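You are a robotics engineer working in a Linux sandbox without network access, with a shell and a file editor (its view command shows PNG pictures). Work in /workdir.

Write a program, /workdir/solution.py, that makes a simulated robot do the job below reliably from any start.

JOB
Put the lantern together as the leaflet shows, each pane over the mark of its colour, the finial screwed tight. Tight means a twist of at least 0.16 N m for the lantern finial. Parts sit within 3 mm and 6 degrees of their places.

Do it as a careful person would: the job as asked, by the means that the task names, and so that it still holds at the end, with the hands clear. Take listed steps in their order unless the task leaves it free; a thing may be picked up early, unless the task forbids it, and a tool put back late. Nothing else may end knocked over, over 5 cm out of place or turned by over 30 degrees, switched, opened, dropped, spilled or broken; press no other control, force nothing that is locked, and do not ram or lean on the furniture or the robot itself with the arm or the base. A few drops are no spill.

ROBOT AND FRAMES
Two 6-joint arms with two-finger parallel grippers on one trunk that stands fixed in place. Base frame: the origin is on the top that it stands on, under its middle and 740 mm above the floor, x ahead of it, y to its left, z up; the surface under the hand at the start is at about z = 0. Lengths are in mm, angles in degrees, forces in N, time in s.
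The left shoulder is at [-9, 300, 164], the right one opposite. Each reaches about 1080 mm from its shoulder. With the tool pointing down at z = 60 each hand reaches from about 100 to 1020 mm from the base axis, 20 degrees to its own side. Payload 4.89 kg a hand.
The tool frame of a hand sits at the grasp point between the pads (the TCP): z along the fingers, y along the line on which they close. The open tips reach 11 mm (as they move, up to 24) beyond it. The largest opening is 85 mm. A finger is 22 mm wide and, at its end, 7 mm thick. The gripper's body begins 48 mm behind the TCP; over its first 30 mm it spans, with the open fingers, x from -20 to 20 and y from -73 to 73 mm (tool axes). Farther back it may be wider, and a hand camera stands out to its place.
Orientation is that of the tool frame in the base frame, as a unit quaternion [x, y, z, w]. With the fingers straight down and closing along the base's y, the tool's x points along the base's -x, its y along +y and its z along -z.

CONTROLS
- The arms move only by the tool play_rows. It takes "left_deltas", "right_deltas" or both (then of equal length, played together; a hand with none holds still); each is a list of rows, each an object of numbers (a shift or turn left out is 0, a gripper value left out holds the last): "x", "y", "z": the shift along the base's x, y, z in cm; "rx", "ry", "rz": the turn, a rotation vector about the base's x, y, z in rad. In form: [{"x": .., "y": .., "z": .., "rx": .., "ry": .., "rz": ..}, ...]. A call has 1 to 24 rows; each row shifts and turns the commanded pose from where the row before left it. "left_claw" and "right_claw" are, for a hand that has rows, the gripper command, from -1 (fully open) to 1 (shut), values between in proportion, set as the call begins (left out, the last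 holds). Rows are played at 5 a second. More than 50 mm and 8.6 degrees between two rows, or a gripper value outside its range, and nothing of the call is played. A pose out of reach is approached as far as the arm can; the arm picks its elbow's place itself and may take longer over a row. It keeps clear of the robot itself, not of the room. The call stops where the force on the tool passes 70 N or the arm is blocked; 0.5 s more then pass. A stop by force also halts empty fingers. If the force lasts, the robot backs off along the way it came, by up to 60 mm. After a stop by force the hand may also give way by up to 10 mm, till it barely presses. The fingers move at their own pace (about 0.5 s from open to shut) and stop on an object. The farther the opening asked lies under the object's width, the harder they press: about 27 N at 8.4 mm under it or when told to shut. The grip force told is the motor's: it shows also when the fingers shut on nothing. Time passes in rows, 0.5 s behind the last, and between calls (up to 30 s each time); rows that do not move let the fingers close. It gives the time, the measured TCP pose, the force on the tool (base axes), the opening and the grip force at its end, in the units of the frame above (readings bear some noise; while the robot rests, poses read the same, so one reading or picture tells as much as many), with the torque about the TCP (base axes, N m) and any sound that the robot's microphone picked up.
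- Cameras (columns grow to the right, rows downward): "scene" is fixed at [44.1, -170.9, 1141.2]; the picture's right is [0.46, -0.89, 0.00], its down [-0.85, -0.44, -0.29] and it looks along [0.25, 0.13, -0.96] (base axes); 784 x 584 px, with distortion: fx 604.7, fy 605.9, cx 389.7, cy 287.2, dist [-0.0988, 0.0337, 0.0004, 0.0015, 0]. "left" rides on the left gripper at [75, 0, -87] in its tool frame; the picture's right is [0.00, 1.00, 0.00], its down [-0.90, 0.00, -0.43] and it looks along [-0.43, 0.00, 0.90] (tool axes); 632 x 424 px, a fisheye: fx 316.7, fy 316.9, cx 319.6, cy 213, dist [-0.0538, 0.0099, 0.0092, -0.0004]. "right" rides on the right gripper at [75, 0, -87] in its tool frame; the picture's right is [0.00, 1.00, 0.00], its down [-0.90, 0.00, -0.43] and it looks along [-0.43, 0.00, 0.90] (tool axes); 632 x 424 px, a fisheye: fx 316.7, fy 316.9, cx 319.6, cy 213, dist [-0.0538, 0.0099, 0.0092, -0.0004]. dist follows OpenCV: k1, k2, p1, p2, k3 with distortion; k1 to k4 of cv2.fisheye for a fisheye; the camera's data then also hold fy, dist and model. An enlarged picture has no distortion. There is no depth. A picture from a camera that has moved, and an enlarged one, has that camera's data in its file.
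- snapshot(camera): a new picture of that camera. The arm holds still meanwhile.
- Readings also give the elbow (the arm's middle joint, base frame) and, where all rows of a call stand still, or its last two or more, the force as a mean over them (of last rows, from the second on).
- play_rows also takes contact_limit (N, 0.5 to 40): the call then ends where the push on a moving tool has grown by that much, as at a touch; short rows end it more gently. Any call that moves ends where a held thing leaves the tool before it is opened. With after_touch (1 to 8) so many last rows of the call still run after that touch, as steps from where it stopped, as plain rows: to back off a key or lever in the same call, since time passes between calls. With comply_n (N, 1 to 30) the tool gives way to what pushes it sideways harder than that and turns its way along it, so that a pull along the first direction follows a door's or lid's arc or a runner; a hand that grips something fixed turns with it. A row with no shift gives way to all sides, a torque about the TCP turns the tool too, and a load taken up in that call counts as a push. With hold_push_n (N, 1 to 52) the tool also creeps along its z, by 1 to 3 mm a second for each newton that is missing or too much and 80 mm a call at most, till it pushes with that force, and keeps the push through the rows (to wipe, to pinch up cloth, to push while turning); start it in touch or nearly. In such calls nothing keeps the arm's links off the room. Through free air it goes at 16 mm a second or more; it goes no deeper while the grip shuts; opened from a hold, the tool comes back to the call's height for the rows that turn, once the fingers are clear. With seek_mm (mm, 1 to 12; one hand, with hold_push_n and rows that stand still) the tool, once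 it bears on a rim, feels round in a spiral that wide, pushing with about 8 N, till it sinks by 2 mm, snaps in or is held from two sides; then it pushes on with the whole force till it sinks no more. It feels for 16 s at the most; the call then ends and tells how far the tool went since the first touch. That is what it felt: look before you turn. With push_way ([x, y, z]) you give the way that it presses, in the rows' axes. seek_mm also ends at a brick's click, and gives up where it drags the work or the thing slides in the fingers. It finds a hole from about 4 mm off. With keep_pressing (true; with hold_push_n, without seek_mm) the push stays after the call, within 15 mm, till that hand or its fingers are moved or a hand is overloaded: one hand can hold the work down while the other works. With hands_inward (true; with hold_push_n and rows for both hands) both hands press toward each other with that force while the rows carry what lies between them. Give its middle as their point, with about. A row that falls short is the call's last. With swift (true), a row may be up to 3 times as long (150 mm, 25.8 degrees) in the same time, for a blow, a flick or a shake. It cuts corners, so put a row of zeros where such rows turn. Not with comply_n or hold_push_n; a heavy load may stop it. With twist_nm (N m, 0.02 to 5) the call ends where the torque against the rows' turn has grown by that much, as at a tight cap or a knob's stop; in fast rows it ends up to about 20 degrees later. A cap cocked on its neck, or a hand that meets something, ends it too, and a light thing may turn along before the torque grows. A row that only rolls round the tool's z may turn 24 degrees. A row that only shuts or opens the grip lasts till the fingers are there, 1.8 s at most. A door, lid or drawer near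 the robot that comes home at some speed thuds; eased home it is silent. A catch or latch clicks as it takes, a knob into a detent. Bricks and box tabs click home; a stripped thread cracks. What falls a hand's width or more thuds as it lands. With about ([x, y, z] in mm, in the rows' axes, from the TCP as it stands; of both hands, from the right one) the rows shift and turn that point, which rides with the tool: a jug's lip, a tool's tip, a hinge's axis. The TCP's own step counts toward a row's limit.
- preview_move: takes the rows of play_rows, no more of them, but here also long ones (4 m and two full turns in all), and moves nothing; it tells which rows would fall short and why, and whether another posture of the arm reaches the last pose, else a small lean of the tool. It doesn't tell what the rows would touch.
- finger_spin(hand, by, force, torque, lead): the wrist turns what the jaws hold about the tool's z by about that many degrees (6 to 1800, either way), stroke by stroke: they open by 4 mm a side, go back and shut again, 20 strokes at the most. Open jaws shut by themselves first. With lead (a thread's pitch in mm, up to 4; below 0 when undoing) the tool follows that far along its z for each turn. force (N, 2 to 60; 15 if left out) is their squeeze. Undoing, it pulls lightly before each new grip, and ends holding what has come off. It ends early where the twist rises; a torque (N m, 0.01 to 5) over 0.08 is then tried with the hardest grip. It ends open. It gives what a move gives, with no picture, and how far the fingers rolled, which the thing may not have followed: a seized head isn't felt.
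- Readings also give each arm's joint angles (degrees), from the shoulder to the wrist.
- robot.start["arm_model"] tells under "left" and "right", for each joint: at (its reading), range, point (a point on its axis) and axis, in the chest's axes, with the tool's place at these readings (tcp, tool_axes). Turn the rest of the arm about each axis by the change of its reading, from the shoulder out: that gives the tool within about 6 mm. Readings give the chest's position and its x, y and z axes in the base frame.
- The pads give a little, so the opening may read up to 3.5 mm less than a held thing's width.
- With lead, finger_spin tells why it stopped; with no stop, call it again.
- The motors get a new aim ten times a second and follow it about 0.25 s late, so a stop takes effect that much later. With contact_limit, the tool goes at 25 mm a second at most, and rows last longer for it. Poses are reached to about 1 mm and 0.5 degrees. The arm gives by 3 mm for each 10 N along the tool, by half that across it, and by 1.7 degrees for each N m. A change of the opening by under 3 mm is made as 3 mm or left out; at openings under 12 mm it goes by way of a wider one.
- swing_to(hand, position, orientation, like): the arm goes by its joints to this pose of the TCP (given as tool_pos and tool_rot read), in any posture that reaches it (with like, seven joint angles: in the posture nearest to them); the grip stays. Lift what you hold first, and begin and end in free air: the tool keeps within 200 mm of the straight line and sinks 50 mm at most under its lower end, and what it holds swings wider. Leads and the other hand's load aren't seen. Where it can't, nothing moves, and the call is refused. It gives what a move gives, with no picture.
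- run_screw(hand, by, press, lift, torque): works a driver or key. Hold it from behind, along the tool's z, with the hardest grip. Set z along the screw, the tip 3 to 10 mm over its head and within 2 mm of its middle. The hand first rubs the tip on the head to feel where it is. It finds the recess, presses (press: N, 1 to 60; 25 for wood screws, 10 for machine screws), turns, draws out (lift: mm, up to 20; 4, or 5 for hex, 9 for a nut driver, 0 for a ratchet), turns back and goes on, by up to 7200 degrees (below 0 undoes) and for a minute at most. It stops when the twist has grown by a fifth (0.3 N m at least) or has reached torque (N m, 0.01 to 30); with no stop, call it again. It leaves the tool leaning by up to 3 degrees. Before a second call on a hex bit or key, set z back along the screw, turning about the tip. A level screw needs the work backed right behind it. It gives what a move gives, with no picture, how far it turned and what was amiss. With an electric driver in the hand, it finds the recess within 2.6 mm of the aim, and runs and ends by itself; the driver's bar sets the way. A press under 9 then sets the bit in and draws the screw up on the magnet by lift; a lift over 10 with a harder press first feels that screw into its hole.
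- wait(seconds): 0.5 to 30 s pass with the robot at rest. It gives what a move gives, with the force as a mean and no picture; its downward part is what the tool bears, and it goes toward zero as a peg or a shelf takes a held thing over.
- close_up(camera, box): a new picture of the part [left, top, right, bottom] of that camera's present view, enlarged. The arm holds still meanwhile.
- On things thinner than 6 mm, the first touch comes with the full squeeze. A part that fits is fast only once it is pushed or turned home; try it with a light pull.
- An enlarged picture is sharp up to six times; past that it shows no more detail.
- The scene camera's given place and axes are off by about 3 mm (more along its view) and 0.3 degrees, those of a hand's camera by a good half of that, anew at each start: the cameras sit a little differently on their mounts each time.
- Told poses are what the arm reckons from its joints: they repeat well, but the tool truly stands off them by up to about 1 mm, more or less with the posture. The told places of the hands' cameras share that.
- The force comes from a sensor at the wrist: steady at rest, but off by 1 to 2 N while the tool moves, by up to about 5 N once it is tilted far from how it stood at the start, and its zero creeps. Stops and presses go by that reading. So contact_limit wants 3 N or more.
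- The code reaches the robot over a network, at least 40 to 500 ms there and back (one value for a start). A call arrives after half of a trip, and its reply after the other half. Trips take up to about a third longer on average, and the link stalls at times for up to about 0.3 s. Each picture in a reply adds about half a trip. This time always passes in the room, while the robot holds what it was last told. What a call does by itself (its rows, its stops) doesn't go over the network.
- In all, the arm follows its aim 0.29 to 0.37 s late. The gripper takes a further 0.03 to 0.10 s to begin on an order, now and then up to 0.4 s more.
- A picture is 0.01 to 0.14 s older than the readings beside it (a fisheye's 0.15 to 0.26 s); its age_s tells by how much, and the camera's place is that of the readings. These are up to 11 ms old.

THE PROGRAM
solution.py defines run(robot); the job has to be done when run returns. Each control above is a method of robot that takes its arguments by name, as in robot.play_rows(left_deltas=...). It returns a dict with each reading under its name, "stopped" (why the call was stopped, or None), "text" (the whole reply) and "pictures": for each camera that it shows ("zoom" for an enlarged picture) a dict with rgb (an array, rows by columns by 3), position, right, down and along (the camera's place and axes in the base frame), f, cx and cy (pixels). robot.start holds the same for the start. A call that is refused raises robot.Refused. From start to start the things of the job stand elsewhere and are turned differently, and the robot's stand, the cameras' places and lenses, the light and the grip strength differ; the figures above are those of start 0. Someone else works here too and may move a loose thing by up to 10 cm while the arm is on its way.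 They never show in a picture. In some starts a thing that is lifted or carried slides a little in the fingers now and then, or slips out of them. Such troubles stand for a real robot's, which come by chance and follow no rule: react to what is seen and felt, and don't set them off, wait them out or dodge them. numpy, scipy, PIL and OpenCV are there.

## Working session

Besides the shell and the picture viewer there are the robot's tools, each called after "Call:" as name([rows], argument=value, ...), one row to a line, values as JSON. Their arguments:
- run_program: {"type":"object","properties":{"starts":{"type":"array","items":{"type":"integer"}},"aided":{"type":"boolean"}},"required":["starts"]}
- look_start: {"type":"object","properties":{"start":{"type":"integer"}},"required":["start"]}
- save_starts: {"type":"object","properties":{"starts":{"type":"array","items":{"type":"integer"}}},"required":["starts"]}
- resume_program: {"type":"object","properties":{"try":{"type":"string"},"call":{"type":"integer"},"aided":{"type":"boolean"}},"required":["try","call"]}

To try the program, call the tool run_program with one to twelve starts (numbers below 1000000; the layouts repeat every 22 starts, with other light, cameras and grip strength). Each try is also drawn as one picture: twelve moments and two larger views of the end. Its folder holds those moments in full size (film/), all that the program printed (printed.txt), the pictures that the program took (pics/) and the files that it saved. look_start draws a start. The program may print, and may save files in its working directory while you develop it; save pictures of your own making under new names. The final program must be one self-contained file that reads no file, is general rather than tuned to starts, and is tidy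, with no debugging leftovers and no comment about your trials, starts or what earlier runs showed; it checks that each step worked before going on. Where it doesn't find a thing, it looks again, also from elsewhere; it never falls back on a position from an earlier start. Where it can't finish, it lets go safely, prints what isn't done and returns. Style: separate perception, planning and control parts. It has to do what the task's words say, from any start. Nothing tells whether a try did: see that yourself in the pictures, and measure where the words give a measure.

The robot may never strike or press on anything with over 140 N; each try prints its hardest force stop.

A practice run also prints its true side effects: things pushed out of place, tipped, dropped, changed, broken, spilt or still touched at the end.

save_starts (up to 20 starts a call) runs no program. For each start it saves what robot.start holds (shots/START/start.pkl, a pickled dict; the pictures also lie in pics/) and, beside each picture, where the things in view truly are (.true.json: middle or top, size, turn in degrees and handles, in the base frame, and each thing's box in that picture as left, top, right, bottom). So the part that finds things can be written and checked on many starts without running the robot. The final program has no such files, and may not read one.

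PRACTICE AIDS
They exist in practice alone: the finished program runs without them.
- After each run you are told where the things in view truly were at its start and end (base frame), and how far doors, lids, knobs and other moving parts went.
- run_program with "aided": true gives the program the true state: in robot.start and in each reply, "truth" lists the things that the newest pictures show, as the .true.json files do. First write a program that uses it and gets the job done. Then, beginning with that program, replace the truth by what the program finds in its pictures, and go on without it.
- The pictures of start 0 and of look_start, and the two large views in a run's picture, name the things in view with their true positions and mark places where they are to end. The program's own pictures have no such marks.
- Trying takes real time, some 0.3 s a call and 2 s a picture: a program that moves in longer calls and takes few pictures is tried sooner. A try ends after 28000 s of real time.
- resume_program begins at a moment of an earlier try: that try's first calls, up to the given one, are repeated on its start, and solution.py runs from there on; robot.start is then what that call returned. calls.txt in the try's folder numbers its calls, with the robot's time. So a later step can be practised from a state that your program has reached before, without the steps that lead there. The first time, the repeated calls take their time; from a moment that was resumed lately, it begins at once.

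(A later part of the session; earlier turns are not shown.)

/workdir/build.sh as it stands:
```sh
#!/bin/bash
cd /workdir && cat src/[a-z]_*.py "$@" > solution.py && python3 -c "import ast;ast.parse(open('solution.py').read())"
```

```bash
cd /workdir; for d in runs/04[0-8]_*; do s=$(grep -h "slipped out\|slid down" $d/printed.txt | sed 's/: it slipped out of the fingers/!/; s/: it slid down in the fingers/~/' | tr '\n' ' '); [ -n "$s" ] && echo "$d $s"; done; for d in runs/04[0-8]_*; do [ -f $d/log.txt ] && awk -v d=$d '/PICK/{p=$0} /held thing left/{h=$0; getline; getline; split(p,a," "); match(h,/row [0-9]+/); print d, a[1],a[3],a[4], substr(h,1,6), substr(h,RSTART,RLENGTH), $2}' $d/log.txt; done | cut -c1-120 | head -80
```

```text
runs/040_start331 finial! 
runs/040_start341 red pane! roof! 
runs/043_start1014 green pane! 
runs/043_start1017 yellow pane! dome! 
runs/043_start1018 finial! 
runs/043_start1022 yellow pane! yellow pane! roof! 
runs/043_start1023 roof! 
runs/043_start1024 green pane! 
runs/044_start1022 dome! 
runs/045_start352 roof~ dome! finial~ finial! 
runs/045_start354 roof~ dome! finial! 
runs/045_start355 roof~ dome! finial! 
runs/045_start356 roof~ dome! finial! 
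runs/045_start357 roof~ roof~ dome! finial! finial! finial! 
runs/045_start358 roof~ dome! finial! 
runs/046_start379 roof! roof! 
runs/046_start383 green pane! green pane! roof! finial! 
runs/046_start385 dome! 
runs/047_start391 finial! 
runs/047_start392 yellow pane! finial! finial! 
runs/047_start395 green pane! roof! 
runs/047_start397 dome! 
runs/047_start403 green pane! dome! 
runs/048_start407 blue pane! 
runs/048_start414 roof! dome! 
runs/040_start331 [526] finial right [535]  row 20 !_place
runs/040_start341 [150] red pane [158]  row 6 !_take
runs/040_start341 [356] roof left [365]  row 7 !_place
runs/044_start1022 [346] dome left [356]  row 6 !try_to_go
runs/045_start352 [265] finial right [277]  row 10 !try_to_go
runs/045_start354 [109] dome right [115]  row 4 !slide
runs/045_start354 [182] finial right [188]  row 4 !slide
runs/045_start355 [110] dome right [118]  row 3 !slide
runs/045_start355 [189] finial right [196]  row 4 !slide
runs/045_start356 [100] dome right [107]  row 4 !slide
runs/045_start356 [160] finial right [166]  row 4 !slide
runs/045_start357 [95] roof left [103]  row 5 !slide
runs/045_start357 [147] dome left [155]  row 4 !slide
runs/045_start357 [212] finial left [222]  row 4 !slide
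runs/045_start357 [238] finial left [248]  row 11 !slide
runs/045_start357 [281] finial right [291]  row 6 !slide
runs/045_start358 [103] dome left [111]  row 4 !slide
runs/045_start358 [165] finial left [174]  row 3 !slide
runs/046_start379 [299] roof left [311]  row 10 !try_to_go
runs/046_start379 [323] roof left [331]  row 8 !slide
runs/046_start383 [178] green pane [187]  row 5 !slide
runs/046_start383 [224] green pane [233]  row 6 !slide
runs/046_start383 [368] roof left [377]  row 4 !try_to_go
runs/046_start383 [431] finial right [439]  row 7 !slide
runs/046_start385 [320] dome right [329]  row 7 !try_to_go
runs/047_start391 [347] finial right [355]  row 5 !slide
runs/047_start392 [144] yellow pane [154]  row 5 !slide
runs/047_start392 [345] finial right [355]  row 8 !try_to_go
runs/047_start392 [371] finial left [380]  row 14 !try_to_go
runs/047_start395 [211] green pane [219]  row 6 !slide
runs/047_start395 [390] roof right [398]  row 10 !slide
runs/047_start397 [347] dome right [355]  row 6 !slide
runs/047_start403 [247] green pane [256]  row 6 !slide
runs/047_start403 [421] dome left [430]  row 6 !slide
runs/048_start407 [266] blue pane [274]  row 5 !slide
runs/048_start414 [292] roof left [301]  row 8 !slide
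runs/048_start414 [334] dome right [344]  row 5 !try_to_go
```

```bash
cd /workdir; python3 dev/rev.py runs/048_start40[4-9] runs/048_start41[0-3] runs/048_start415 | cut -c1-175
```

```text
===== runs/048_start404 [398] END t=1613
[62] survey done; bad searches 6
[157]   sink h91.6 red pane
[207]   sink h91.9 yellow pane
[211]   sink h92.0 yellow pane
[215]   sink h92.1 yellow pane
[335]   measure dome [473.2, -456.8, 25.7] yaw-9.0 lean70.0 s0.05 p0.00 v1.00 m-6 bad pic335 err[-10.8, 86.2, 8.7] T(yaw-118 tilt0)
[337]   !_take Setback the dome is not where it was
[62]cup:l30~ [79]cup:r [100]candle:r [120]red:r [141]red:r [169]yellow:r [192]yellow:r [225]green:r [246]green:l [269]blue:l [289]blue:l [309]roof:l [332]dome:r [337]dome:r [3
===== runs/048_start405 [381] END t=1614
[51] survey done; bad searches 0
[58]   !_take Setback the fingers did not get down to it
[60]   measure cup [360.1, -345.5, 18.0] yaw-40.5 lean90.0 s0.06 p1.00 v1.00 m-84 bad pic60 err[-19.9, 34.5, 3.0] T(yaw-7 tilt0)
[62]   !_take Setback the cup is not where it was
[350]   in_hand d[2.4, 0.9, -0.5, -0.2, -0.4, 0.1] finial [470.1, 203.1, 88.8] yaw60.1 lean0.5 s0.86 p0.96 v0.92 m94 GOOD pic350 err[0.1, 2.1, -0.2] T(yaw-105 tilt1)
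[51]cup:r [58]cup:r [62]cup:r [81]candle:r [100]red:r [121]red:l [143]yellow:l [164]yellow:r [186]green:r [209]green:l [232]blue:l [254]blue:l [274]roof:l [297]dome:l [318]fin
===== runs/048_start406 [379] END t=1629
[66] survey done; bad searches 10
[70]   measure frame [222.4, 219.3, 58.0] yaw165.4 lean0.0 s0.08 p0.18 v0.95 m-97 bad pic70 err[-59.6, 28.3, 0.0] T(yaw55 tilt0)
[102]   in_hand d[-0.5, -1.1, 0.0, -0.1, 0.1, 0.0] candle [283.8, 190.7, 173.0] yaw54.5 lean0.1 s0.84 p0.89 v0.82 m104 GOOD pic102 err[1.8, -0.3, -0.0] T(yaw64 tilt0)
[139]   measure rack [277.4, 425.0, 13.8] yaw-0.3 lean0.0 s0.94 p1.00 v0.74 m524 GOOD pic139 err[2.4, -0.0, -0.2] T(yaw-90 tilt0)
[72]cup:r [90]candle:r [111]red:l [136]red:r [158]yellow:l [182]yellow:l [202]green:l [223]green:l15 [243]blue:l [267]blue:r [290]roof:l [314]dome:l [336]finial:r50~ [353]fini
===== runs/048_start407 [402] END t=1712
[70] survey done; bad searches 12
[81]   in_hand d[1.5, 0.3, -9.6, 0.0, -1.0, 0.0] cup [345.5, 3.3, 143.4] yaw9.2 lean0.9 s0.94 p1.00 v0.90 m182 GOOD pic81 err[-0.5, 0.3, -0.6] T(yaw9 tilt1)
[150]   sink h3.6 red pane
[239]   sink h4.8 green pane
[263]   sink h5.4 blue pane
[274]   STOP play_rows stopped in row 5 (left hand): the held thing left the tool; the commanded pose is now the measured one None
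[275]   !slide Setback it slipped out of the fingers
[275]   !_take Setback it slipped out of the fingers
[301]   sink h91.8 blue pane
[305]   sink h91.8 blue pane
[330]   in_hand d[0.4, 0.0, -3.8, 0.0, -0.7, -0.0] roof [342.4, 3.0, 234.5] yaw-35.0 lean0.7 s0.78 p0.97 v0.79 m416 GOOD pic330 err[-0.6, -0.0, -0.5] T(yaw-80 tilt0)
[370]   in_hand d[2.3, 0.8, -0.8, -0.1, -0.0, 0.1] finial [390.2, -262.5, 88.9] yaw-104.8 lean0.4 s0.88 p0.95 v0.93 m94 GOOD pic370 err[0.2, -3.5, -0.1] T(yaw75 tilt0)
[70]cup:l [89]candle:l [108]red:l [129]red:r [153]yellow:r [174]yellow:r [196]green:r [217]green:l [242]blue:l [266]blue:l [285]blue:l [315]roof:l [337]dome:r [359]finial:r45~
===== runs/048_start408 [397] END t=1602
[75] survey done; bad searches 17
[83]   !_take Setback the fingers did not close on it
[85]   measure cup [500.5, -593.7, 18.0] yaw-139.0 lean90.0 s0.02 p1.00 v1.00 m-92 bad pic85 err[0.5, -50.7, 3.0] T(yaw-153 tilt0)
[87]   !_take Setback the cup is not where it was
[363]   in_hand d[1.6, 1.0, -0.5, 0.0, -0.1, 0.1] finial [452.0, 159.7, 89.6] yaw-30.0 lean0.3 s0.88 p0.96 v0.92 m97 GOOD pic363 err[2.0, -0.3, -0.4] T(yaw151 tilt0)
[75]cup:r [83]cup:r [87]cup:r [106]candle:r [127]red:r [147]red:r [167]yellow:r [189]yellow:l [214]green:r [242]green:r [262]blue:r [286]blue:r [307]roof:r [331]dome:r [351]fi
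===== runs/048_start409 [381] END t=1637
[61] survey done; bad searches 5
[61]cup:l15~ [80]cup:l [99]candle:l [120]red:l [141]red:l [162]yellow:l [184]yellow:l [204]green:l [224]green:l [244]blue:l [264]blue:l [284]roof:l [306]dome:l [325]finial:l90
===== runs/048_start410 [359] END t=1665
[56] survey done; bad searches 6
[297]   measure dome [522.9, -376.2, 25.7] yaw-0.9 lean70.0 s0.11 p0.00 v1.00 m-6 bad pic297 err[69.9, -39.2, 8.7] T(yaw99 tilt0)
[299]   !_take Setback the dome is not where it was
[347]   in_hand d[1.0, -0.3, -1.0, -0.1, -0.8, -0.0] finial [203.0, -8.6, 304.4] yaw31.9 lean1.0 s0.73 p0.79 v0.79 m64 GOOD pic347 err[2.0, 0.4, -1.6] T(yaw61 tilt1)
[56]cup:l [76]candle:l15 [96]red:r [117]red:r [139]yellow:r [160]yellow:r [183]green:r [205]green:l [230]blue:l [250]blue:l [271]roof:l [294]dome:r [299]dome:r [320]finial:r50
===== runs/048_start411 [395] END t=1679
[59] survey done; bad searches 6
[383]   in_hand d[0.8, 0.1, -1.2, -0.1, -0.9, 0.0] finial [351.8, -88.1, 304.7] yaw43.8 lean0.8 s0.70 p0.81 v0.75 m57 GOOD pic383 err[1.8, 0.9, -1.3] T(yaw30 tilt0)
[59]cup:r30~ [75]cup:r [93]candle:r [112]red:r [134]red:l [158]yellow:r [181]yellow:l [204]green:l [225]green:l [246]blue:r [269]blue:l [292]roof:r [315]dome:r [335]finial:r90
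===== runs/048_start412 [359] END t=1617
[51] survey done; bad searches 1
[185]   sink h2.9 yellow pane
[288]   in_hand d[-4.9, -1.2, -0.6, -0.4, 5.5, 0.2] roof [222.6, 19.1, 237.0] yaw47.2 lean5.2 s0.77 p0.97 v0.79 m401 GOOD pic288 err[0.6, 0.1, -0.0] T(yaw2 tilt6)
[327]   in_hand d[3.1, 0.7, -1.6, 0.2, 0.1, -0.0] finial [471.3, -282.5, 88.2] yaw-74.7 lean0.5 s0.86 p0.98 v0.93 m97 GOOD pic327 err[1.3, -2.5, -0.8] T(yaw105 tilt1)
[350]   sink h2.5 finial
[51]cup:l [70]candle:l [99]red:l [121]red:r [143]yellow:r [165]yellow:l [188]green:l [208]green:r [229]blue:r [249]blue:l [273]roof:r [295]dome:r [316]finial:r40~ [333]finial:
===== runs/048_start413 [395] END t=1684
[64] survey done; bad searches 7
[252]   sink h91.7 green pane
[331]   measure dome [344.3, -465.8, 25.8] yaw-78.2 lean70.0 s0.14 p0.00 v1.00 m-5 bad pic331 err[38.3, 54.2, 8.8] T(yaw168 tilt0)
[333]   !_take Setback the dome is not where it was
[365]   in_hand d[2.7, 0.8, -1.2, 0.1, -0.0, 0.0] finial [352.3, -161.7, 88.3] yaw-45.1 lean0.2 s0.85 p0.98 v0.95 m96 GOOD pic365 err[2.3, -1.7, -1.7] T(yaw135 tilt0)
[64]cup:l15~ [83]cup:l [103]candle:l [123]red:l [144]red:l [167]yellow:l [189]yellow:l [211]green:r [234]green:l [263]blue:l [284]blue:l [305]roof:l [328]dome:r [333]dome:r15 
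===== runs/048_start415 [346] END t=1425
[54] survey done; bad searches 4
[314]   in_hand d[2.4, -0.1, -1.0, -0.1, -0.7, 0.0] finial [470.6, -181.5, 89.0] yaw-59.8 lean1.1 s0.91 p0.98 v0.99 m114 GOOD pic314 err[0.6, -3.5, -1.0] T(yaw121 tilt0)
[54]cup:l [75]candle:l [94]red:l [115]red:l [136]yellow:l [157]yellow:l [179]green:l [199]green:l [220]blue:l [242]blue:l [262]roof:l [283]dome:l [304]finial:r40~ [320]finial:
```

```bash
cd /workdir; ./build.sh; wc -l solution.py; awk 'length>120' solution.py; grep -n "#" solution.py | cut -c1-170; grep -n "open(\|truth\|pickle\|_log\|print(" solution.py; sed -n 1,40p solution.py; python3 -m pyflakes solution.py 2>&1 | head; cp -r src src_049
```

```text
2063 solution.py
19:# ============================================================================ geometry
247:# ============================================================================ the parts
249:PANE_COLOURS = ("red", "yellow", "green", "blue")    # the leaflet's order
250:MARK_COLOURS = ("green", "blue", "red", "yellow") * 2    # anticlockwise from the frame's x axis
258:    size: tuple    # width, height
260:    paint: dict    # colour: points that show it
262:    core: Solids = field(default_factory=Solids)    # what hides its own edges
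263:    period: float = 0.0    # the turn about z after which it looks the same; 0 for turned parts
264:    rests: tuple = ((0, 0),)    # its pitch and its spin where it rests by itself, the usual way first
265:    tumbles: tuple = tuple((pitch, 0) for pitch in range(0, 181, 18))    # the same after a fall, against things
266:    blur: float = 0.35    # how far off its edges may show
267:    tint: float = np.inf    # how far below its top it shows its colour from above
384:    pinch: float    # the height at which the pads take it
385:    width: float    # its width there
386:    base: Kind    # what it is fitted to
387:    seat: float    # its height on that
388:    guide: float    # how far above that it enters its guide
389:    tilt: float    # how far the hand may lean when fitting it
390:    slant: float = 50.0    # how far it may lean elsewhere
416:    carrier: "Thing" = None    # the frame or the rack that it is in
417:    votes: collections.Counter = field(default_factory=collections.Counter)    # for a pane, what it has looked like
431:# ============================================================================ perception: pictures
563:# ============================================================================ perception: fitting the parts' shapes
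622:    support: float    # the share of the edges in sight that the picture bears out
623:    paint: float    # how well the colours agree
624:    share: float    # the share of the edges that is in sight
751:# The colour and the size of the patch by which a kind is noticed, how far off its middle that may lie,
752:# and the support that tells it from anything else.
798:# ============================================================================ perception: finding and measuring
812:        self.corrections = {}    # from where a camera is told to be to where it is
884:            return replace(fit, paint=1.0)    # the edges tell that it has stayed, even if glare hides its colours
912:        swing = 0.3 if kind is DOME else 3.0    # a ball's swing does not show
915:        turned += [pose @ turn("z", rolled) for rolled in (-5, 5, -10, 10, -15, 15) if kind is ROOF]    # round neck
927:# ============================================================================ planning: the arms
1020:    # Shares of the upper arm and forearm, mm inward, mm along the wrist link, radius, berth given to things.
1036:# ============================================================================ planning: ways through the room
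1041:BASE_BERTH = 99.0    # that an arm gives to the axis of the other one's base
1066:    doubtful: bool = False    # it may sit askew in the fingers
1067:    slack: float = 0.0    # it may hang that much higher than the grip tells
1076:    SHOULDER, UPPER_ARM, FOREARM = 5, 12, 23    # where these end among an arm's balls
1081:        self.hands = dict.fromkeys(SIDES, hand_balls(FULL_OPENING))    # with what they carry
1083:        self.lost_at = None    # where a part was last known to be
1084:        self.failures = collections.defaultdict(list)    # for each arm, postures that did not get a part home
1085:        self.table = None    # the part of it that things were seen to stand on, once the tall ones are known
1250:# ============================================================================ planning: grips and moves
1252:GRIP_TILTS = (0, 15, 30, 40, 45, 50, 60, 75, 90, 105, 120, 135, 180)    # of the hand against the part's axis
1254:NARROW_LEEWAY, WIDE_LEEWAY = 9.0, 26.0    # how much wider than a part the fingers open: at least, and at most
1270:        corner = turn("z", -90) @ shift(3.5, 0, 75)    # of the finger tips: a little beyond the pane's far face
1380:        hand[:, 2] -= 4 * by_edges(kind, grip)    # there the tips may touch what the pane lies on
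1525:# ============================================================================ control
1527:REAR_PAN = 45.0    # from there on the shoulder is behind its own base, where nothing stands
1528:FOLDED = (-45, 65, 20, 90, 0)    # the other joints, with the hand high over the base
1529:LIGHT_PUSH, FIRM_PUSH = 5.0, 12.0    # N
1530:EMPTY_OPENING = 1.0    # the most that shut fingers read with nothing between them
1700:# ============================================================================ the job: looking about
1704:# Out and up, and how far the wrist is pitched, swung and rolled; none of them turns the shoulder.
1842:# ============================================================================ the job: fitting the parts
1844:ATTEMPTS = 30    # moves and setbacks for one part
1846:SOCKET_PLAY = 6.0    # of the shut fingers in the frame's socket
1847:MOST_SLIDE = 23.0    # of a part between the pads
1965:        for seek_another in (False, True, False, True):    # what was seen may only look like one
2022:                self.room.lose(thing)    # it may have toppled
1925:                print(f"{kind.name}: {setback}")
2060:        print(f"Stopped: {trouble!r}. Not fitted: {', '.join(kind.name for kind in to_do)}.")
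"""Assemble the glazed lantern: cup, candle, eight panes, roof, dome and finial.

Lengths are in mm, angles in degrees; a pose is a 4 x 4 matrix in the base frame.
"""
import collections
import contextlib
import functools
import itertools
import operator
from dataclasses import dataclass, field, replace

import cv2
import numpy as np
from scipy import ndimage
from scipy.spatial import Delaunay
from scipy.spatial.transform import Rotation


# ============================================================================ geometry

UP = np.array([0.0, 0.0, 1.0])


def unit(v):
    v = np.asarray(v, float)
    return v / np.maximum(np.linalg.norm(v, axis=-1, keepdims=True), 1e-9)


def shift(x=0.0, y=0.0, z=0.0):
    pose = np.eye(4)
    pose[:3, 3] = x, y, z
    return pose


def shifts_by(vectors):
    poses = np.tile(np.eye(4), (*vectors.shape[:-1], 1, 1))
    poses[..., :3, 3] = vectors
    return poses
python3.13: No module named pyflakes
```

Call:
run_program(starts=[1034,1035,1036,1037,1038,1039,1040,1041,1042,1043,1044])

```text
start 1034: the program ran to its end; ended at 1309 s after 404 calls; force stops 0; side effects: none; picture: runs/049_start1034/film.png
truly, at the start (base frame, mm): lantern frame middle [326.0, -89.0, 58.0], turned 148.0 degrees; lantern pane middle [238.0, -290.0, 58.0], turned 12.0 degrees; lantern pane middle [359.0, 127.0, 58.0], turned 11.0 degrees; lantern roof middle [186.0, 239.0, 61.0], turned -156.0 degrees; lantern pane middle [369.0, 80.0, 58.0], turned 11.0 degrees; lantern pane middle [228.0, -243.0, 58.0], turned 12.0 degrees; lantern candle middle [245.0, -566.0, 36.0], turned 7.0 degrees; lantern pane middle [350.0, 174.0, 58.0], turned 11.0 degrees; lantern pane middle [248.0, -337.0, 58.0], turned 12.0 degrees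; lantern pane middle [341.0, 221.0, 58.0], turned 11.0 degrees; candle cup middle [373.0, -283.0, 15.0], turned -28.0 degrees; lantern dome middle [472.0, -248.0, 17.0], turned -145.0 degrees; lantern pane middle [258.0, -384.0, 58.0], turned 12.0 degrees; lantern finial middle [391.0, -431.0, 13.0], turned -137.0 degrees; leaflet middle [626.0, -106.0, 133.0], turned -89.0 degrees; pane holder middle [355.0, 150.0, 14.0], turned -79.0 degrees
truly, at the end (base frame, mm): lantern frame middle [326.0, -89.0, 58.0], turned 148.0 degrees; lantern pane middle [292.0, -141.0, 70.0], turned 148.0 degrees; lantern pane middle [386.0, -75.0, 70.0], turned -77.0 degrees; lantern roof middle [326.0, -89.0, 168.0], turned -167.0 degrees; lantern pane middle [360.0, -37.0, 70.0], turned -32.0 degrees; lantern pane middle [340.0, -149.0, 70.0], turned 13.0 degrees; lantern pane middle [274.0, -55.0, 70.0], turned -122.0 degrees; lantern pane middle [266.0, -102.0, 70.0], turned 103.0 degrees; lantern pane middle [312.0, -28.0, 70.0], turned 13.0 degrees; candle cup middle [325.0, -89.0, 39.0], turned -12.0 degrees; lantern dome middle [326.0, -90.0, 199.0], turned -89.0 degrees; lantern pane middle [378.0, -122.0, 70.0], turned 58.0 degrees; lantern finial middle [326.0, -89.0, 235.0], turned -162.0 degrees; pane holder middle [243.0, -313.0, 14.0], turned -78.0 degrees
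cup: the fingers did not close on it
cup: the cup is not where it was

start 1035: the program ran to its end; ended at 3253 s after 900 calls; force stops 0; side effects: ln dome on the floor; picture: runs/049_start1035/film.png
truly, at the start (base frame, mm): lantern frame middle [188.0, -96.0, 58.0], turned 95.0 degrees; lantern pane middle [202.0, -342.0, 58.0], turned -8.0 degrees; lantern pane middle [189.0, 106.0, 58.0], turned 3.0 degrees; lantern roof middle [272.0, 370.0, 61.0], turned 97.0 degrees; lantern pane middle [191.0, 58.0, 58.0], turned 3.0 degrees; lantern pane middle [208.0, -295.0, 58.0], turned -8.0 degrees; lantern candle middle [309.0, -133.0, 36.0], turned -14.0 degrees; lantern pane middle [186.0, 154.0, 58.0], turned 3.0 degrees; lantern pane middle [196.0, -390.0, 58.0], turned -8.0 degrees; lantern pane middle [184.0, 202.0, 58.0], turned 3.0 degrees; candle cup middle [328.0, -290.0, 15.0], turned -146.0 degrees; lantern pane middle [189.0, -437.0, 58.0], turned -8.0 degrees; lantern finial middle [326.0, -610.0, 13.0], turned 41.0 degrees; leaflet middle [549.0, -13.0, 133.0], turned -102.0 degrees; pane holder middle [188.0, 130.0, 14.0], turned -87.0 degrees
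truly, at the end (base frame, mm): lantern frame middle [188.0, -94.0, 58.0], turned 94.0 degrees; lantern roof middle [188.0, -94.0, 168.0], turned 49.0 degrees; lantern pane middle [251.0, -91.0, 70.0], turned -86.0 degrees; lantern pane middle [183.0, -33.0, 70.0], turned 4.0 degrees; lantern pane middle [235.0, -135.0, 70.0], turned 48.0 degrees; lantern pane middle [229.0, -49.0, 70.0], turned -41.0 degrees; lantern dome middle [601.0, 642.0, -716.0], turned 102.0 degrees; lantern pane middle [192.0, -156.0, 70.0], turned 4.0 degrees; lantern finial middle [326.0, -610.0, 13.0], turned 41.0 degrees
red pane: it slipped out of the fingers
roof: it slipped out of the fingers
dome: it slipped out of the fingers
Stopped: Stuck('no dome is to be found where it can be taken'). Not fitted: dome, finial.

start 1036: the program ran to its end; ended at 1303 s after 384 calls; force stops 0; side effects: none; picture: runs/049_start1036/film.png
truly, at the start (base frame, mm): lantern frame middle [286.0, -203.0, 58.0], turned -144.0 degrees; lantern pane middle [270.0, -415.0, 58.0], turned -2.0 degrees; lantern pane middle [351.0, -3.0, 58.0], turned 14.0 degrees; lantern roof middle [186.0, 151.0, 61.0], turned 0.0 degrees; lantern pane middle [363.0, -50.0, 58.0], turned 14.0 degrees; lantern pane middle [272.0, -367.0, 58.0], turned -2.0 degrees; lantern candle middle [196.0, -604.0, 36.0], turned 70.0 degrees; lantern pane middle [339.0, 43.0, 58.0], turned 14.0 degrees; lantern pane middle [268.0, -463.0, 58.0], turned -2.0 degrees; lantern pane middle [327.0, 90.0, 58.0], turned 14.0 degrees; candle cup middle [364.0, -516.0, 15.0], turned 56.0 degrees; lantern dome middle [387.0, -745.0, 17.0], turned -25.0 degrees; lantern pane middle [266.0, -511.0, 58.0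], turned -2.0 degrees; lantern finial middle [371.0, -599.0, 13.0], turned -151.0 degrees; leaflet middle [531.0, -102.0, 133.0], turned -86.0 degrees; pane holder middle [345.0, 20.0, 14.0], turned -76.0 degrees
truly, at the end (base frame, mm): lantern frame middle [286.0, -203.0, 58.0], turned -144.0 degrees; lantern pane middle [323.0, -254.0, 70.0], turned 36.0 degrees; lantern roof middle [286.0, -203.0, 168.0], turned -10.0 degrees; lantern pane middle [226.0, -193.0, 70.0], turned -99.0 degrees; lantern pane middle [337.0, -166.0, 70.0], turned -54.0 degrees; lantern pane middle [277.0, -265.0, 70.0], turned -9.0 degrees; lantern pane middle [348.0, -213.0, 70.0], turned 81.0 degrees; candle cup middle [286.0, -202.0, 39.0], turned 171.0 degrees; lantern dome middle [286.0, -203.0, 199.0], turned 55.0 degrees; lantern pane middle [237.0, -239.0, 70.0], turned -54.0 degrees; lantern finial middle [286.0, -203.0, 235.0], turned -106.0 degrees; pane holder middle [269.0, -439.0, 14.0], turned -92.0 degrees; leaflet middle [531.0, -102.0, 133.0], turned -86.0 degrees
roof: the fingers did not close on it
roof: the roof is not where it was

start 1037: the program ran to its end; ended at 1476 s after 513 calls; force stops 0; side effects: ln pane3 is still touched; picture: runs/049_start1037/film.png
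truly, at the start (base frame, mm): lantern frame middle [404.0, 7.0, 58.0], turned 4.0 degrees; lantern pane middle [138.0, -178.0, 58.0], turned 23.0 degrees; lantern pane middle [247.0, 109.0, 58.0], turned 8.0 degrees; lantern roof middle [359.0, 456.0, 61.0], turned -108.0 degrees; lantern pane middle [253.0, 62.0, 58.0], turned 8.0 degrees; lantern pane middle [120.0, -133.0, 58.0], turned 23.0 degrees; lantern candle middle [369.0, -303.0, 36.0], turned 153.0 degrees; lantern pane middle [240.0, 157.0, 58.0], turned 8.0 degrees; lantern pane middle [157.0, -222.0, 58.0], turned 23.0 degrees; lantern pane middle [233.0, 204.0, 58.0], turned 8.0 degrees; candle cup middle [362.0, -426.0, 15.0], turned -70.0 degrees; lantern dome middle [323.0, -125.0, 17.0], turned -3.0 degrees; lantern pane middle [175.0, -266.0, 58.0], turned 23.0 degrees; lantern finial middle [496.0, -372.0, 13.0], turned -56.0 degrees; leaflet middle [648.0, -34.0, 133.0], turned -91.0 degrees
truly, at the end (base frame, mm): lantern frame middle [404.0, 7.0, 58.0], turned 4.0 degrees; lantern pane middle [409.0, -55.0, 70.0], turned 4.0 degrees; lantern pane middle [247.0, 109.0, 58.0], turned 8.0 degrees; lantern roof middle [359.0, 456.0, 61.0], turned -108.0 degrees; lantern pane middle [400.0, 69.0, 70.0], turned 4.0 degrees; lantern pane middle [452.0, -34.0, 70.0], turned 49.0 degrees; lantern candle middle [405.0, 6.0, 65.0], turned 155.0 degrees; lantern pane middle [240.0, 157.0, 58.0], turned 8.0 degrees; lantern pane middle [157.0, -222.0, 58.0], turned 23.0 degrees; lantern pane middle [234.0, 208.0, 58.0], turned 8.0 degrees; candle cup middle [405.0, 7.0, 39.0], turned 35.0 degrees; lantern dome middle [323.0, -125.0, 17.0], turned -3.0 degrees; lantern pane middle [176.0, -267.0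, 58.0], turned 23.0 degrees; lantern finial middle [496.0, -372.0, 13.0], turned -56.0 degrees
cup: it slipped out of the fingers
yellow pane: it slipped out of the fingers
yellow pane: the yellow pane is not where it was
yellow pane: the yellow pane is not where it was
yellow pane: the yellow pane is not where it was
yellow pane: the yellow pane is not where it was
yellow pane: the yellow pane is not where it was
yellow pane: the yellow pane is not where it was
yellow pane: the yellow pane is not where it was
yellow pane: the yellow pane is not where it was
yellow pane: the yellow pane is not where it was
yellow pane: the yellow pane is not where it was
yellow pane: the yellow pane is not where it was
yellow pane: the yellow pane is not where it was
yellow pane: the yellow pane is not where it was
yellow pane: the yellow pane is not where it was
yellow pane: the yellow pane is not where it was
yellow pane: the yellow pane is not where it was
yellow pane: the yellow pane is not where it was
yellow pane: the yellow pane is not where it was
yellow pane: the yellow pane is not where it was
yellow pane: the yellow pane is not where it was
yellow pane: the yellow pane is not where it was
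yellow pane: the yellow pane is not where it was
yellow pane: the yellow pane is not where it was
yellow pane: the yellow pane is not where it was
yellow pane: the yellow pane is not where it was
yellow pane: the yellow pane is not where it was
yellow pane: the yellow pane is not where it was
yellow pane: the yellow pane is not where it was
yellow pane: the yellow pane is not where it was
yellow pane: the yellow pane is not where it was
Stopped: Stuck('the yellow pane could not be fitted'). Not fitted: yellow pane, green pane, green pane, blue pane, blue pane, roof, dome, finial.

start 1038: the program ran to its end; ended at 1277 s after 383 calls; force stops 0; side effects: none; picture: runs/049_start1038/film.png
truly, at the start (base frame, mm): lantern frame middle [304.0, -140.0, 58.0], turned 58.0 degrees; lantern pane middle [324.0, -355.0, 58.0], turned 28.0 degrees; lantern pane middle [288.0, 61.0, 58.0], turned -7.0 degrees; lantern roof middle [355.0, 334.0, 61.0], turned 87.0 degrees; lantern pane middle [282.0, 13.0, 58.0], turned -7.0 degrees; lantern pane middle [301.0, -313.0, 58.0], turned 28.0 degrees; lantern candle middle [196.0, -361.0, 36.0], turned 25.0 degrees; lantern pane middle [294.0, 108.0, 58.0], turned -7.0 degrees; lantern pane middle [347.0, -397.0, 58.0], turned 28.0 degrees; lantern pane middle [300.0, 156.0, 58.0], turned -7.0 degrees; candle cup middle [187.0, -582.0, 15.0], turned 129.0 degrees; lantern dome middle [471.0, -647.0, 17.0], turned 51.0 degrees; lantern pane middle [369.0, -440.0, 58.0], turned 28.0 degrees; lantern finial middle [258.0, -635.0, 13.0], turned -8.0 degrees; leaflet middle [585.0, -107.0, 133.0], turned -93.0 degrees; pane holder middle [291.0, 84.0, 14.0], turned -97.0 degrees
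truly, at the end (base frame, mm): lantern frame middle [304.0, -141.0, 58.0], turned 58.0 degrees; lantern pane middle [252.0, -108.0, 70.0], turned 58.0 degrees; lantern pane middle [290.0, -80.0, 70.0], turned 13.0 degrees; lantern roof middle [304.0, -141.0, 168.0], turned 57.0 degrees; lantern pane middle [357.0, -174.0, 70.0], turned 58.0 degrees; lantern pane middle [364.0, -127.0, 70.0], turned 103.0 degrees; lantern candle middle [303.0, -141.0, 65.0], turned 22.0 degrees; lantern pane middle [336.0, -88.0, 70.0], turned -32.0 degrees; lantern pane middle [318.0, -201.0, 70.0], turned 13.0 degrees; lantern pane middle [243.0, -155.0, 70.0], turned -77.0 degrees; lantern dome middle [303.0, -141.0, 199.0], turned 119.0 degrees; lantern pane middle [271.0, -193.0, 70.0], turned -32.0 degrees; lantern finial middle [304.0, -141.0, 235.0], turned 146.0 degrees; pane holder middle [335.0, -376.0, 14.0], turned -62.0 degrees

start 1039: the program ran to its end; ended at 1439 s after 418 calls; force stops 0; side effects: none; picture: runs/049_start1039/film.png
truly, at the start (base frame, mm): lantern frame middle [287.0, 85.0, 58.0], turned -95.0 degrees; lantern pane middle [340.0, -95.0, 58.0], turned -11.0 degrees; lantern pane middle [205.0, 276.0, 58.0], turned -10.0 degrees; lantern roof middle [363.0, 527.0, 61.0], turned -8.0 degrees; lantern pane middle [196.0, 229.0, 58.0], turned -10.0 degrees; lantern pane middle [349.0, -47.0, 58.0], turned -11.0 degrees; lantern candle middle [198.0, -367.0, 36.0], turned 54.0 degrees; lantern pane middle [213.0, 323.0, 58.0], turned -10.0 degrees; lantern pane middle [331.0, -142.0, 58.0], turned -11.0 degrees; lantern pane middle [222.0, 370.0, 58.0], turned -10.0 degrees; candle cup middle [519.0, -87.0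, 15.0], turned -39.0 degrees; lantern dome middle [300.0, -390.0, 17.0], turned -73.0 degrees; lantern pane middle [323.0, -189.0, 58.0], turned -11.0 degrees; leaflet middle [607.0, 186.0, 133.0], turned -82.0 degrees; pane holder middle [336.0, -118.0, 14.0], turned -101.0 degrees; pane holder middle [209.0, 300.0, 14.0], turned -100.0 degrees
truly, at the end (base frame, mm): lantern frame middle [286.0, 86.0, 58.0], turned -95.0 degrees; lantern pane middle [348.0, 81.0, 70.0], turned -95.0 degrees; lantern pane middle [247.0, 132.0, 70.0], turned -140.0 degrees; lantern roof middle [286.0, 86.0, 168.0], turned -51.0 degrees; lantern pane middle [224.0, 92.0, 70.0], turned 85.0 degrees; lantern pane middle [239.0, 45.0, 70.0], turned -50.0 degrees; lantern candle middle [287.0, 85.0, 65.0], turned 48.0 degrees; lantern pane middle [291.0, 148.0, 70.0], turned -5.0 degrees; lantern pane middle [327.0, 39.0, 70.0], turned 40.0 degrees; lantern pane middle [333.0, 126.0, 70.0], turned -50.0 degrees; candle cup middle [287.0, 86.0, 39.0], turned -14.0 degrees; lantern dome middle [286.0, 86.0, 199.0], turned -62.0 degrees; lantern pane middle [282.0, 25.0, 70.0], turned -5.0 degrees; lantern finial middle [286.0, 86.0, 235.0], turned 93.0 degrees; leaflet middle [607.0, 186.0, 133.0], turned -82.0 degrees
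red pane: it slipped out of the fingers
blue pane: it slipped out of the fingers

start 1040: the program ran to its end; ended at 1154 s after 355 calls; force stops 0; side effects: none; picture: runs/049_start1040/film.png
truly, at the start (base frame, mm): lantern frame middle [313.0, 198.0, 58.0], turned 6.0 degrees; lantern pane middle [249.0, 21.0, 58.0], turned 36.0 degrees; lantern pane middle [388.0, 387.0, 58.0], turned 9.0 degrees; lantern roof middle [304.0, 673.0, 61.0], turned 93.0 degrees; lantern pane middle [396.0, 339.0, 58.0], turned 9.0 degrees; lantern pane middle [221.0, 60.0, 58.0], turned 36.0 degrees; lantern candle middle [166.0, -269.0, 36.0], turned 171.0 degrees; lantern pane middle [381.0, 434.0, 58.0], turned 9.0 degrees; lantern pane middle [277.0, -18.0, 58.0], turned 36.0 degrees; lantern pane middle [373.0, 481.0, 58.0], turned 9.0 degrees; candle cup middle [414.0, -194.0, 15.0], turned 87.0 degrees; lantern dome middle [334.0, -322.0, 17.0], turned 4.0 degrees; lantern pane middle [305.0, -57.0, 58.0], turned 36.0 degrees; lantern finial middle [493.0, -6.0, 13.0], turned -3.0 degrees; pane holder middle [385.0, 410.0, 14.0], turned -81.0 degrees; leaflet middle [607.0, 317.0, 133.0], turned -108.0 degrees
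truly, at the end (base frame, mm): lantern frame middle [313.0, 198.0, 58.0], turned 6.0 degrees; lantern pane middle [320.0, 136.0, 70.0], turned 6.0 degrees; lantern pane middle [275.0, 149.0, 70.0], turned -39.0 degrees; lantern roof middle [313.0, 198.0, 168.0], turned 53.0 degrees; lantern pane middle [307.0, 260.0, 70.0], turned 6.0 degrees; lantern pane middle [361.0, 160.0, 70.0], turned 51.0 degrees; lantern pane middle [353.0, 247.0, 70.0], turned 141.0 degrees; lantern pane middle [265.0, 237.0, 70.0], turned 51.0 degrees; lantern dome middle [313.0, 198.0, 199.0], turned 27.0 degrees; lantern finial middle [313.0, 198.0, 235.0], turned 141.0 degrees; leaflet middle [607.0, 317.0, 133.0], turned -108.0 degrees; pane holder middle [385.0, 410.0, 14.0], turned -81.0 degrees
finial: the finial is not where it was

start 1041: the program ran to its end; ended at 1580 s after 428 calls; force stops 0; side effects: none; picture: runs/049_start1041/film.png
truly, at the start (base frame, mm): lantern frame middle [243.0, 174.0, 58.0], turned -86.0 degrees; lantern pane middle [280.0, 3.0, 58.0], turned -3.0 degrees; lantern pane middle [187.0, 360.0, 58.0], turned -16.0 degrees; lantern roof middle [193.0, 654.0, 61.0], turned 84.0 degrees; lantern pane middle [174.0, 313.0, 58.0], turned -16.0 degrees; lantern pane middle [282.0, 51.0, 58.0], turned -3.0 degrees; lantern candle middle [324.0, -238.0, 36.0], turned 141.0 degrees; lantern pane middle [200.0, 406.0, 58.0], turned -16.0 degrees; lantern pane middle [278.0, -45.0, 58.0], turned -3.0 degrees; lantern pane middle [213.0, 452.0, 58.0], turned -16.0 degrees; candle cup middle [489.0, -9.0, 15.0], turned -163.0 degrees; lantern dome middle [416.0, -206.0, 17.0], turned 170.0 degrees; lantern pane middle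 [275.0, -93.0, 58.0], turned -3.0 degrees; lantern finial middle [85.0, -2.0, 13.0], turned -136.0 degrees; pane holder middle [279.0, -21.0, 14.0], turned -93.0 degrees; pane holder middle [194.0, 383.0, 14.0], turned -106.0 degrees
truly, at the end (base frame, mm): lantern frame middle [242.0, 174.0, 58.0], turned -85.0 degrees; lantern pane middle [305.0, 180.0, 70.0], turned -85.0 degrees; lantern pane middle [195.0, 213.0, 70.0], turned -130.0 degrees; lantern roof middle [242.0, 174.0, 168.0], turned 7.0 degrees; lantern pane middle [180.0, 169.0, 70.0], turned -85.0 degrees; lantern pane middle [203.0, 126.0, 70.0], turned -40.0 degrees; lantern candle middle [243.0, 175.0, 65.0], turned 150.0 degrees; lantern pane middle [237.0, 236.0, 70.0], turned -175.0 degrees; lantern pane middle [290.0, 134.0, 70.0], turned 50.0 degrees; lantern pane middle [281.0, 222.0, 70.0], turned -40.0 degrees; candle cup middle [242.0, 175.0, 39.0], turned -127.0 degrees; lantern dome middle [242.0, 174.0, 199.0], turned -136.0 degrees; lantern pane middle [248.0, 112.0, 70.0], turned 5.0 degrees; lantern finial middle [242.0, 174.0, 235.0], turned 173.0 degrees; leaflet middle [530.0, 323.0, 133.0], turned -93.0 degrees

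start 1042: the program ran to its end; ended at 1229 s after 377 calls; force stops 0; side effects: none; picture: runs/049_start1042/film.png
truly, at the start (base frame, mm): lantern frame middle [280.0, -78.0, 58.0], turned 82.0 degrees; lantern pane middle [275.0, -251.0, 58.0], turned 0.0 degrees; lantern pane middle [267.0, 178.0, 58.0], turned -15.0 degrees; lantern roof middle [423.0, 419.0, 61.0], turned -126.0 degrees; lantern pane middle [254.0, 132.0, 58.0], turned -15.0 degrees; lantern pane middle [275.0, -203.0, 58.0], turned 0.0 degrees; lantern candle middle [384.0, -209.0, 36.0], turned 134.0 degrees; lantern pane middle [279.0, 224.0, 58.0], turned -15.0 degrees; lantern pane middle [275.0, -299.0, 58.0], turned 0.0 degrees; lantern pane middle [291.0, 271.0, 58.0], turned -15.0 degrees; candle cup middle [129.0, -306.0, 15.0], turned 25.0 degrees; lantern dome middle [479.0, -443.0, 17.0], turned -113.0 degrees; lantern pane middle [275.0, -347.0, 58.0], turned 0.0 degrees; lantern finial middle [309.0, -515.0, 13.0], turned 100.0 degrees; leaflet middle [610.0, 26.0, 133.0], turned -99.0 degrees; pane holder middle [275.0, -275.0, 14.0], turned -90.0 degrees
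truly, at the end (base frame, mm): lantern frame middle [280.0, -78.0, 58.0], turned 82.0 degrees; lantern pane middle [342.0, -87.0, 70.0], turned 82.0 degrees; lantern pane middle [242.0, -29.0, 70.0], turned 37.0 degrees; lantern roof middle [280.0, -78.0, 168.0], turned 127.0 degrees; lantern pane middle [218.0, -70.0, 70.0], turned -98.0 degrees; lantern pane middle [329.0, -41.0, 70.0], turned -52.0 degrees; lantern candle middle [279.0, -79.0, 65.0], turned 157.0 degrees; lantern pane middle [289.0, -17.0, 70.0], turned -8.0 degrees; lantern pane middle [318.0, -127.0, 70.0], turned 37.0 degrees; lantern pane middle [230.0, -116.0, 70.0], turned -53.0 degrees; candle cup middle [280.0, -78.0, 39.0], turned 47.0 degrees; lantern dome middle [280.0, -78.0, 199.0], turned -35.0 degrees; lantern pane middle [272.0, -139.0, 70.0], turned 172.0 degrees; lantern finial middle [280.0, -78.0, 235.0], turned 53.0 degrees; pane holder middle [275.0, -275.0, 14.0], turned -90.0 degrees

start 1043: the program ran to its end; ended at 1245 s after 373 calls; force stops 0; side effects: none; picture: runs/049_start1043/film.png
truly, at the start (base frame, mm): lantern frame middle [343.0, -117.0, 58.0], turned -8.0 degrees; lantern pane middle [280.0, -299.0, 58.0], turned -4.0 degrees; lantern pane middle [332.0, 78.0, 58.0], turned 12.0 degrees; lantern roof middle [350.0, 364.0, 61.0], turned -94.0 degrees; lantern pane middle [342.0, 31.0, 58.0], turned 12.0 degrees; lantern pane middle [283.0, -251.0, 58.0], turned -4.0 degrees; lantern candle middle [455.0, -266.0, 36.0], turned 150.0 degrees; lantern pane middle [322.0, 125.0, 58.0], turned 12.0 degrees; lantern pane middle [277.0, -347.0, 58.0], turned -4.0 degrees; lantern pane middle [312.0, 172.0, 58.0], turned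 12.0 degrees; candle cup middle [368.0, -331.0, 15.0], turned -6.0 degrees; lantern dome middle [183.0, -211.0, 17.0], turned -103.0 degrees; lantern pane middle [274.0, -395.0, 58.0], turned -4.0 degrees; lantern finial middle [300.0, -448.0, 13.0], turned 88.0 degrees; leaflet middle [639.0, -108.0, 133.0], turned -97.0 degrees; pane holder middle [279.0, -323.0, 14.0], turned -94.0 degrees
truly, at the end (base frame, mm): lantern frame middle [343.0, -117.0, 58.0], turned -8.0 degrees; lantern pane middle [335.0, -180.0, 70.0], turned -8.0 degrees; lantern pane middle [394.0, -80.0, 70.0], turned -53.0 degrees; lantern roof middle [343.0, -117.0, 168.0], turned -142.0 degrees; lantern pane middle [352.0, -55.0, 70.0], turned -8.0 degrees; lantern pane middle [381.0, -167.0, 70.0], turned 37.0 degrees; lantern candle middle [344.0, -117.0, 65.0], turned -174.0 degrees; lantern pane middle [405.0, -126.0, 70.0], turned 82.0 degrees; lantern pane middle [294.0, -155.0, 70.0], turned -53.0 degrees; lantern pane middle [307.0, -68.0, 70.0], turned 37.0 degrees; candle cup middle [344.0, -117.0, 39.0], turned 1.0 degrees; lantern dome middle [344.0, -118.0, 199.0], turned -71.0 degrees; lantern pane middle [282.0, -109.0, 70.0], turned -98.0 degrees; lantern finial middle [343.0, -117.0, 235.0], turned -123.0 degrees; pane holder middle [279.0, -323.0, 14.0], turned -94.0 degrees

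start 1044: the program ran to its end; ended at 1418 s after 431 calls; force stops 0; side effects: none; picture: runs/049_start1044/film.png
truly, at the start (base frame, mm): lantern frame middle [218.0, 208.0, 58.0], turned 55.0 degrees; lantern pane middle [224.0, -7.0, 58.0], turned -6.0 degrees; lantern pane middle [275.0, 401.0, 58.0], turned 0.0 degrees; lantern roof middle [200.0, 649.0, 61.0], turned 7.0 degrees; lantern pane middle [275.0, 353.0, 58.0], turned 0.0 degrees; lantern pane middle [229.0, 40.0, 58.0], turned -6.0 degrees; lantern candle middle [510.0, -313.0, 36.0], turned 9.0 degrees; lantern pane middle [275.0, 449.0, 58.0], turned 0.0 degrees; lantern pane middle [219.0, -55.0, 58.0], turned -6.0 degrees; lantern pane middle [275.0, 497.0, 58.0], turned 0.0 degrees; candle cup middle [499.0, -39.0, 15.0], turned 178.0 degrees; lantern dome middle [417.0, -226.0, 17.0], turned -39.0 degrees; lantern pane middle [215.0, -103.0, 58.0], turned -6.0 degrees; lantern finial middle [412.0, 8.0, 13.0], turned -43.0 degrees; pane holder middle [275.0, 425.0, 14.0], turned -90.0 degrees; pane holder middle [222.0, -31.0, 14.0], turned -96.0 degrees
truly, at the end (base frame, mm): lantern frame middle [236.0, 179.0, 58.0], turned 61.0 degrees; lantern pane middle [290.0, 149.0, 70.0], turned 61.0 degrees; lantern pane middle [220.0, 240.0, 70.0], turned -164.0 degrees; lantern roof middle [236.0, 179.0, 168.0], turned -75.0 degrees; lantern pane middle [183.0, 209.0, 70.0], turned 61.0 degrees; lantern pane middle [296.0, 195.0, 70.0], turned -74.0 degrees; lantern candle middle [236.0, 179.0, 65.0], turned 67.0 degrees; lantern pane middle [267.0, 233.0, 70.0], turned -30.0 degrees; lantern pane middle [254.0, 119.0, 70.0], turned 16.0 degrees;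 lantern pane middle [176.0, 162.0, 70.0], turned -74.0 degrees; candle cup middle [237.0, 179.0, 39.0], turned -152.0 degrees; lantern dome middle [236.0, 179.0, 199.0], turned -37.0 degrees; lantern pane middle [206.0, 126.0, 70.0], turned -29.0 degrees; lantern finial middle [236.0, 179.0, 235.0], turned 90.0 degrees; leaflet middle [578.0, 296.0, 133.0], turned -104.0 degrees; pane holder middle [275.0, 425.0, 14.0], turned -90.0 degrees
finial: the fingers did not close on it
finial: the finial is not where it was
finial: the finial is not where it was
finial: the finial is not where it was
```

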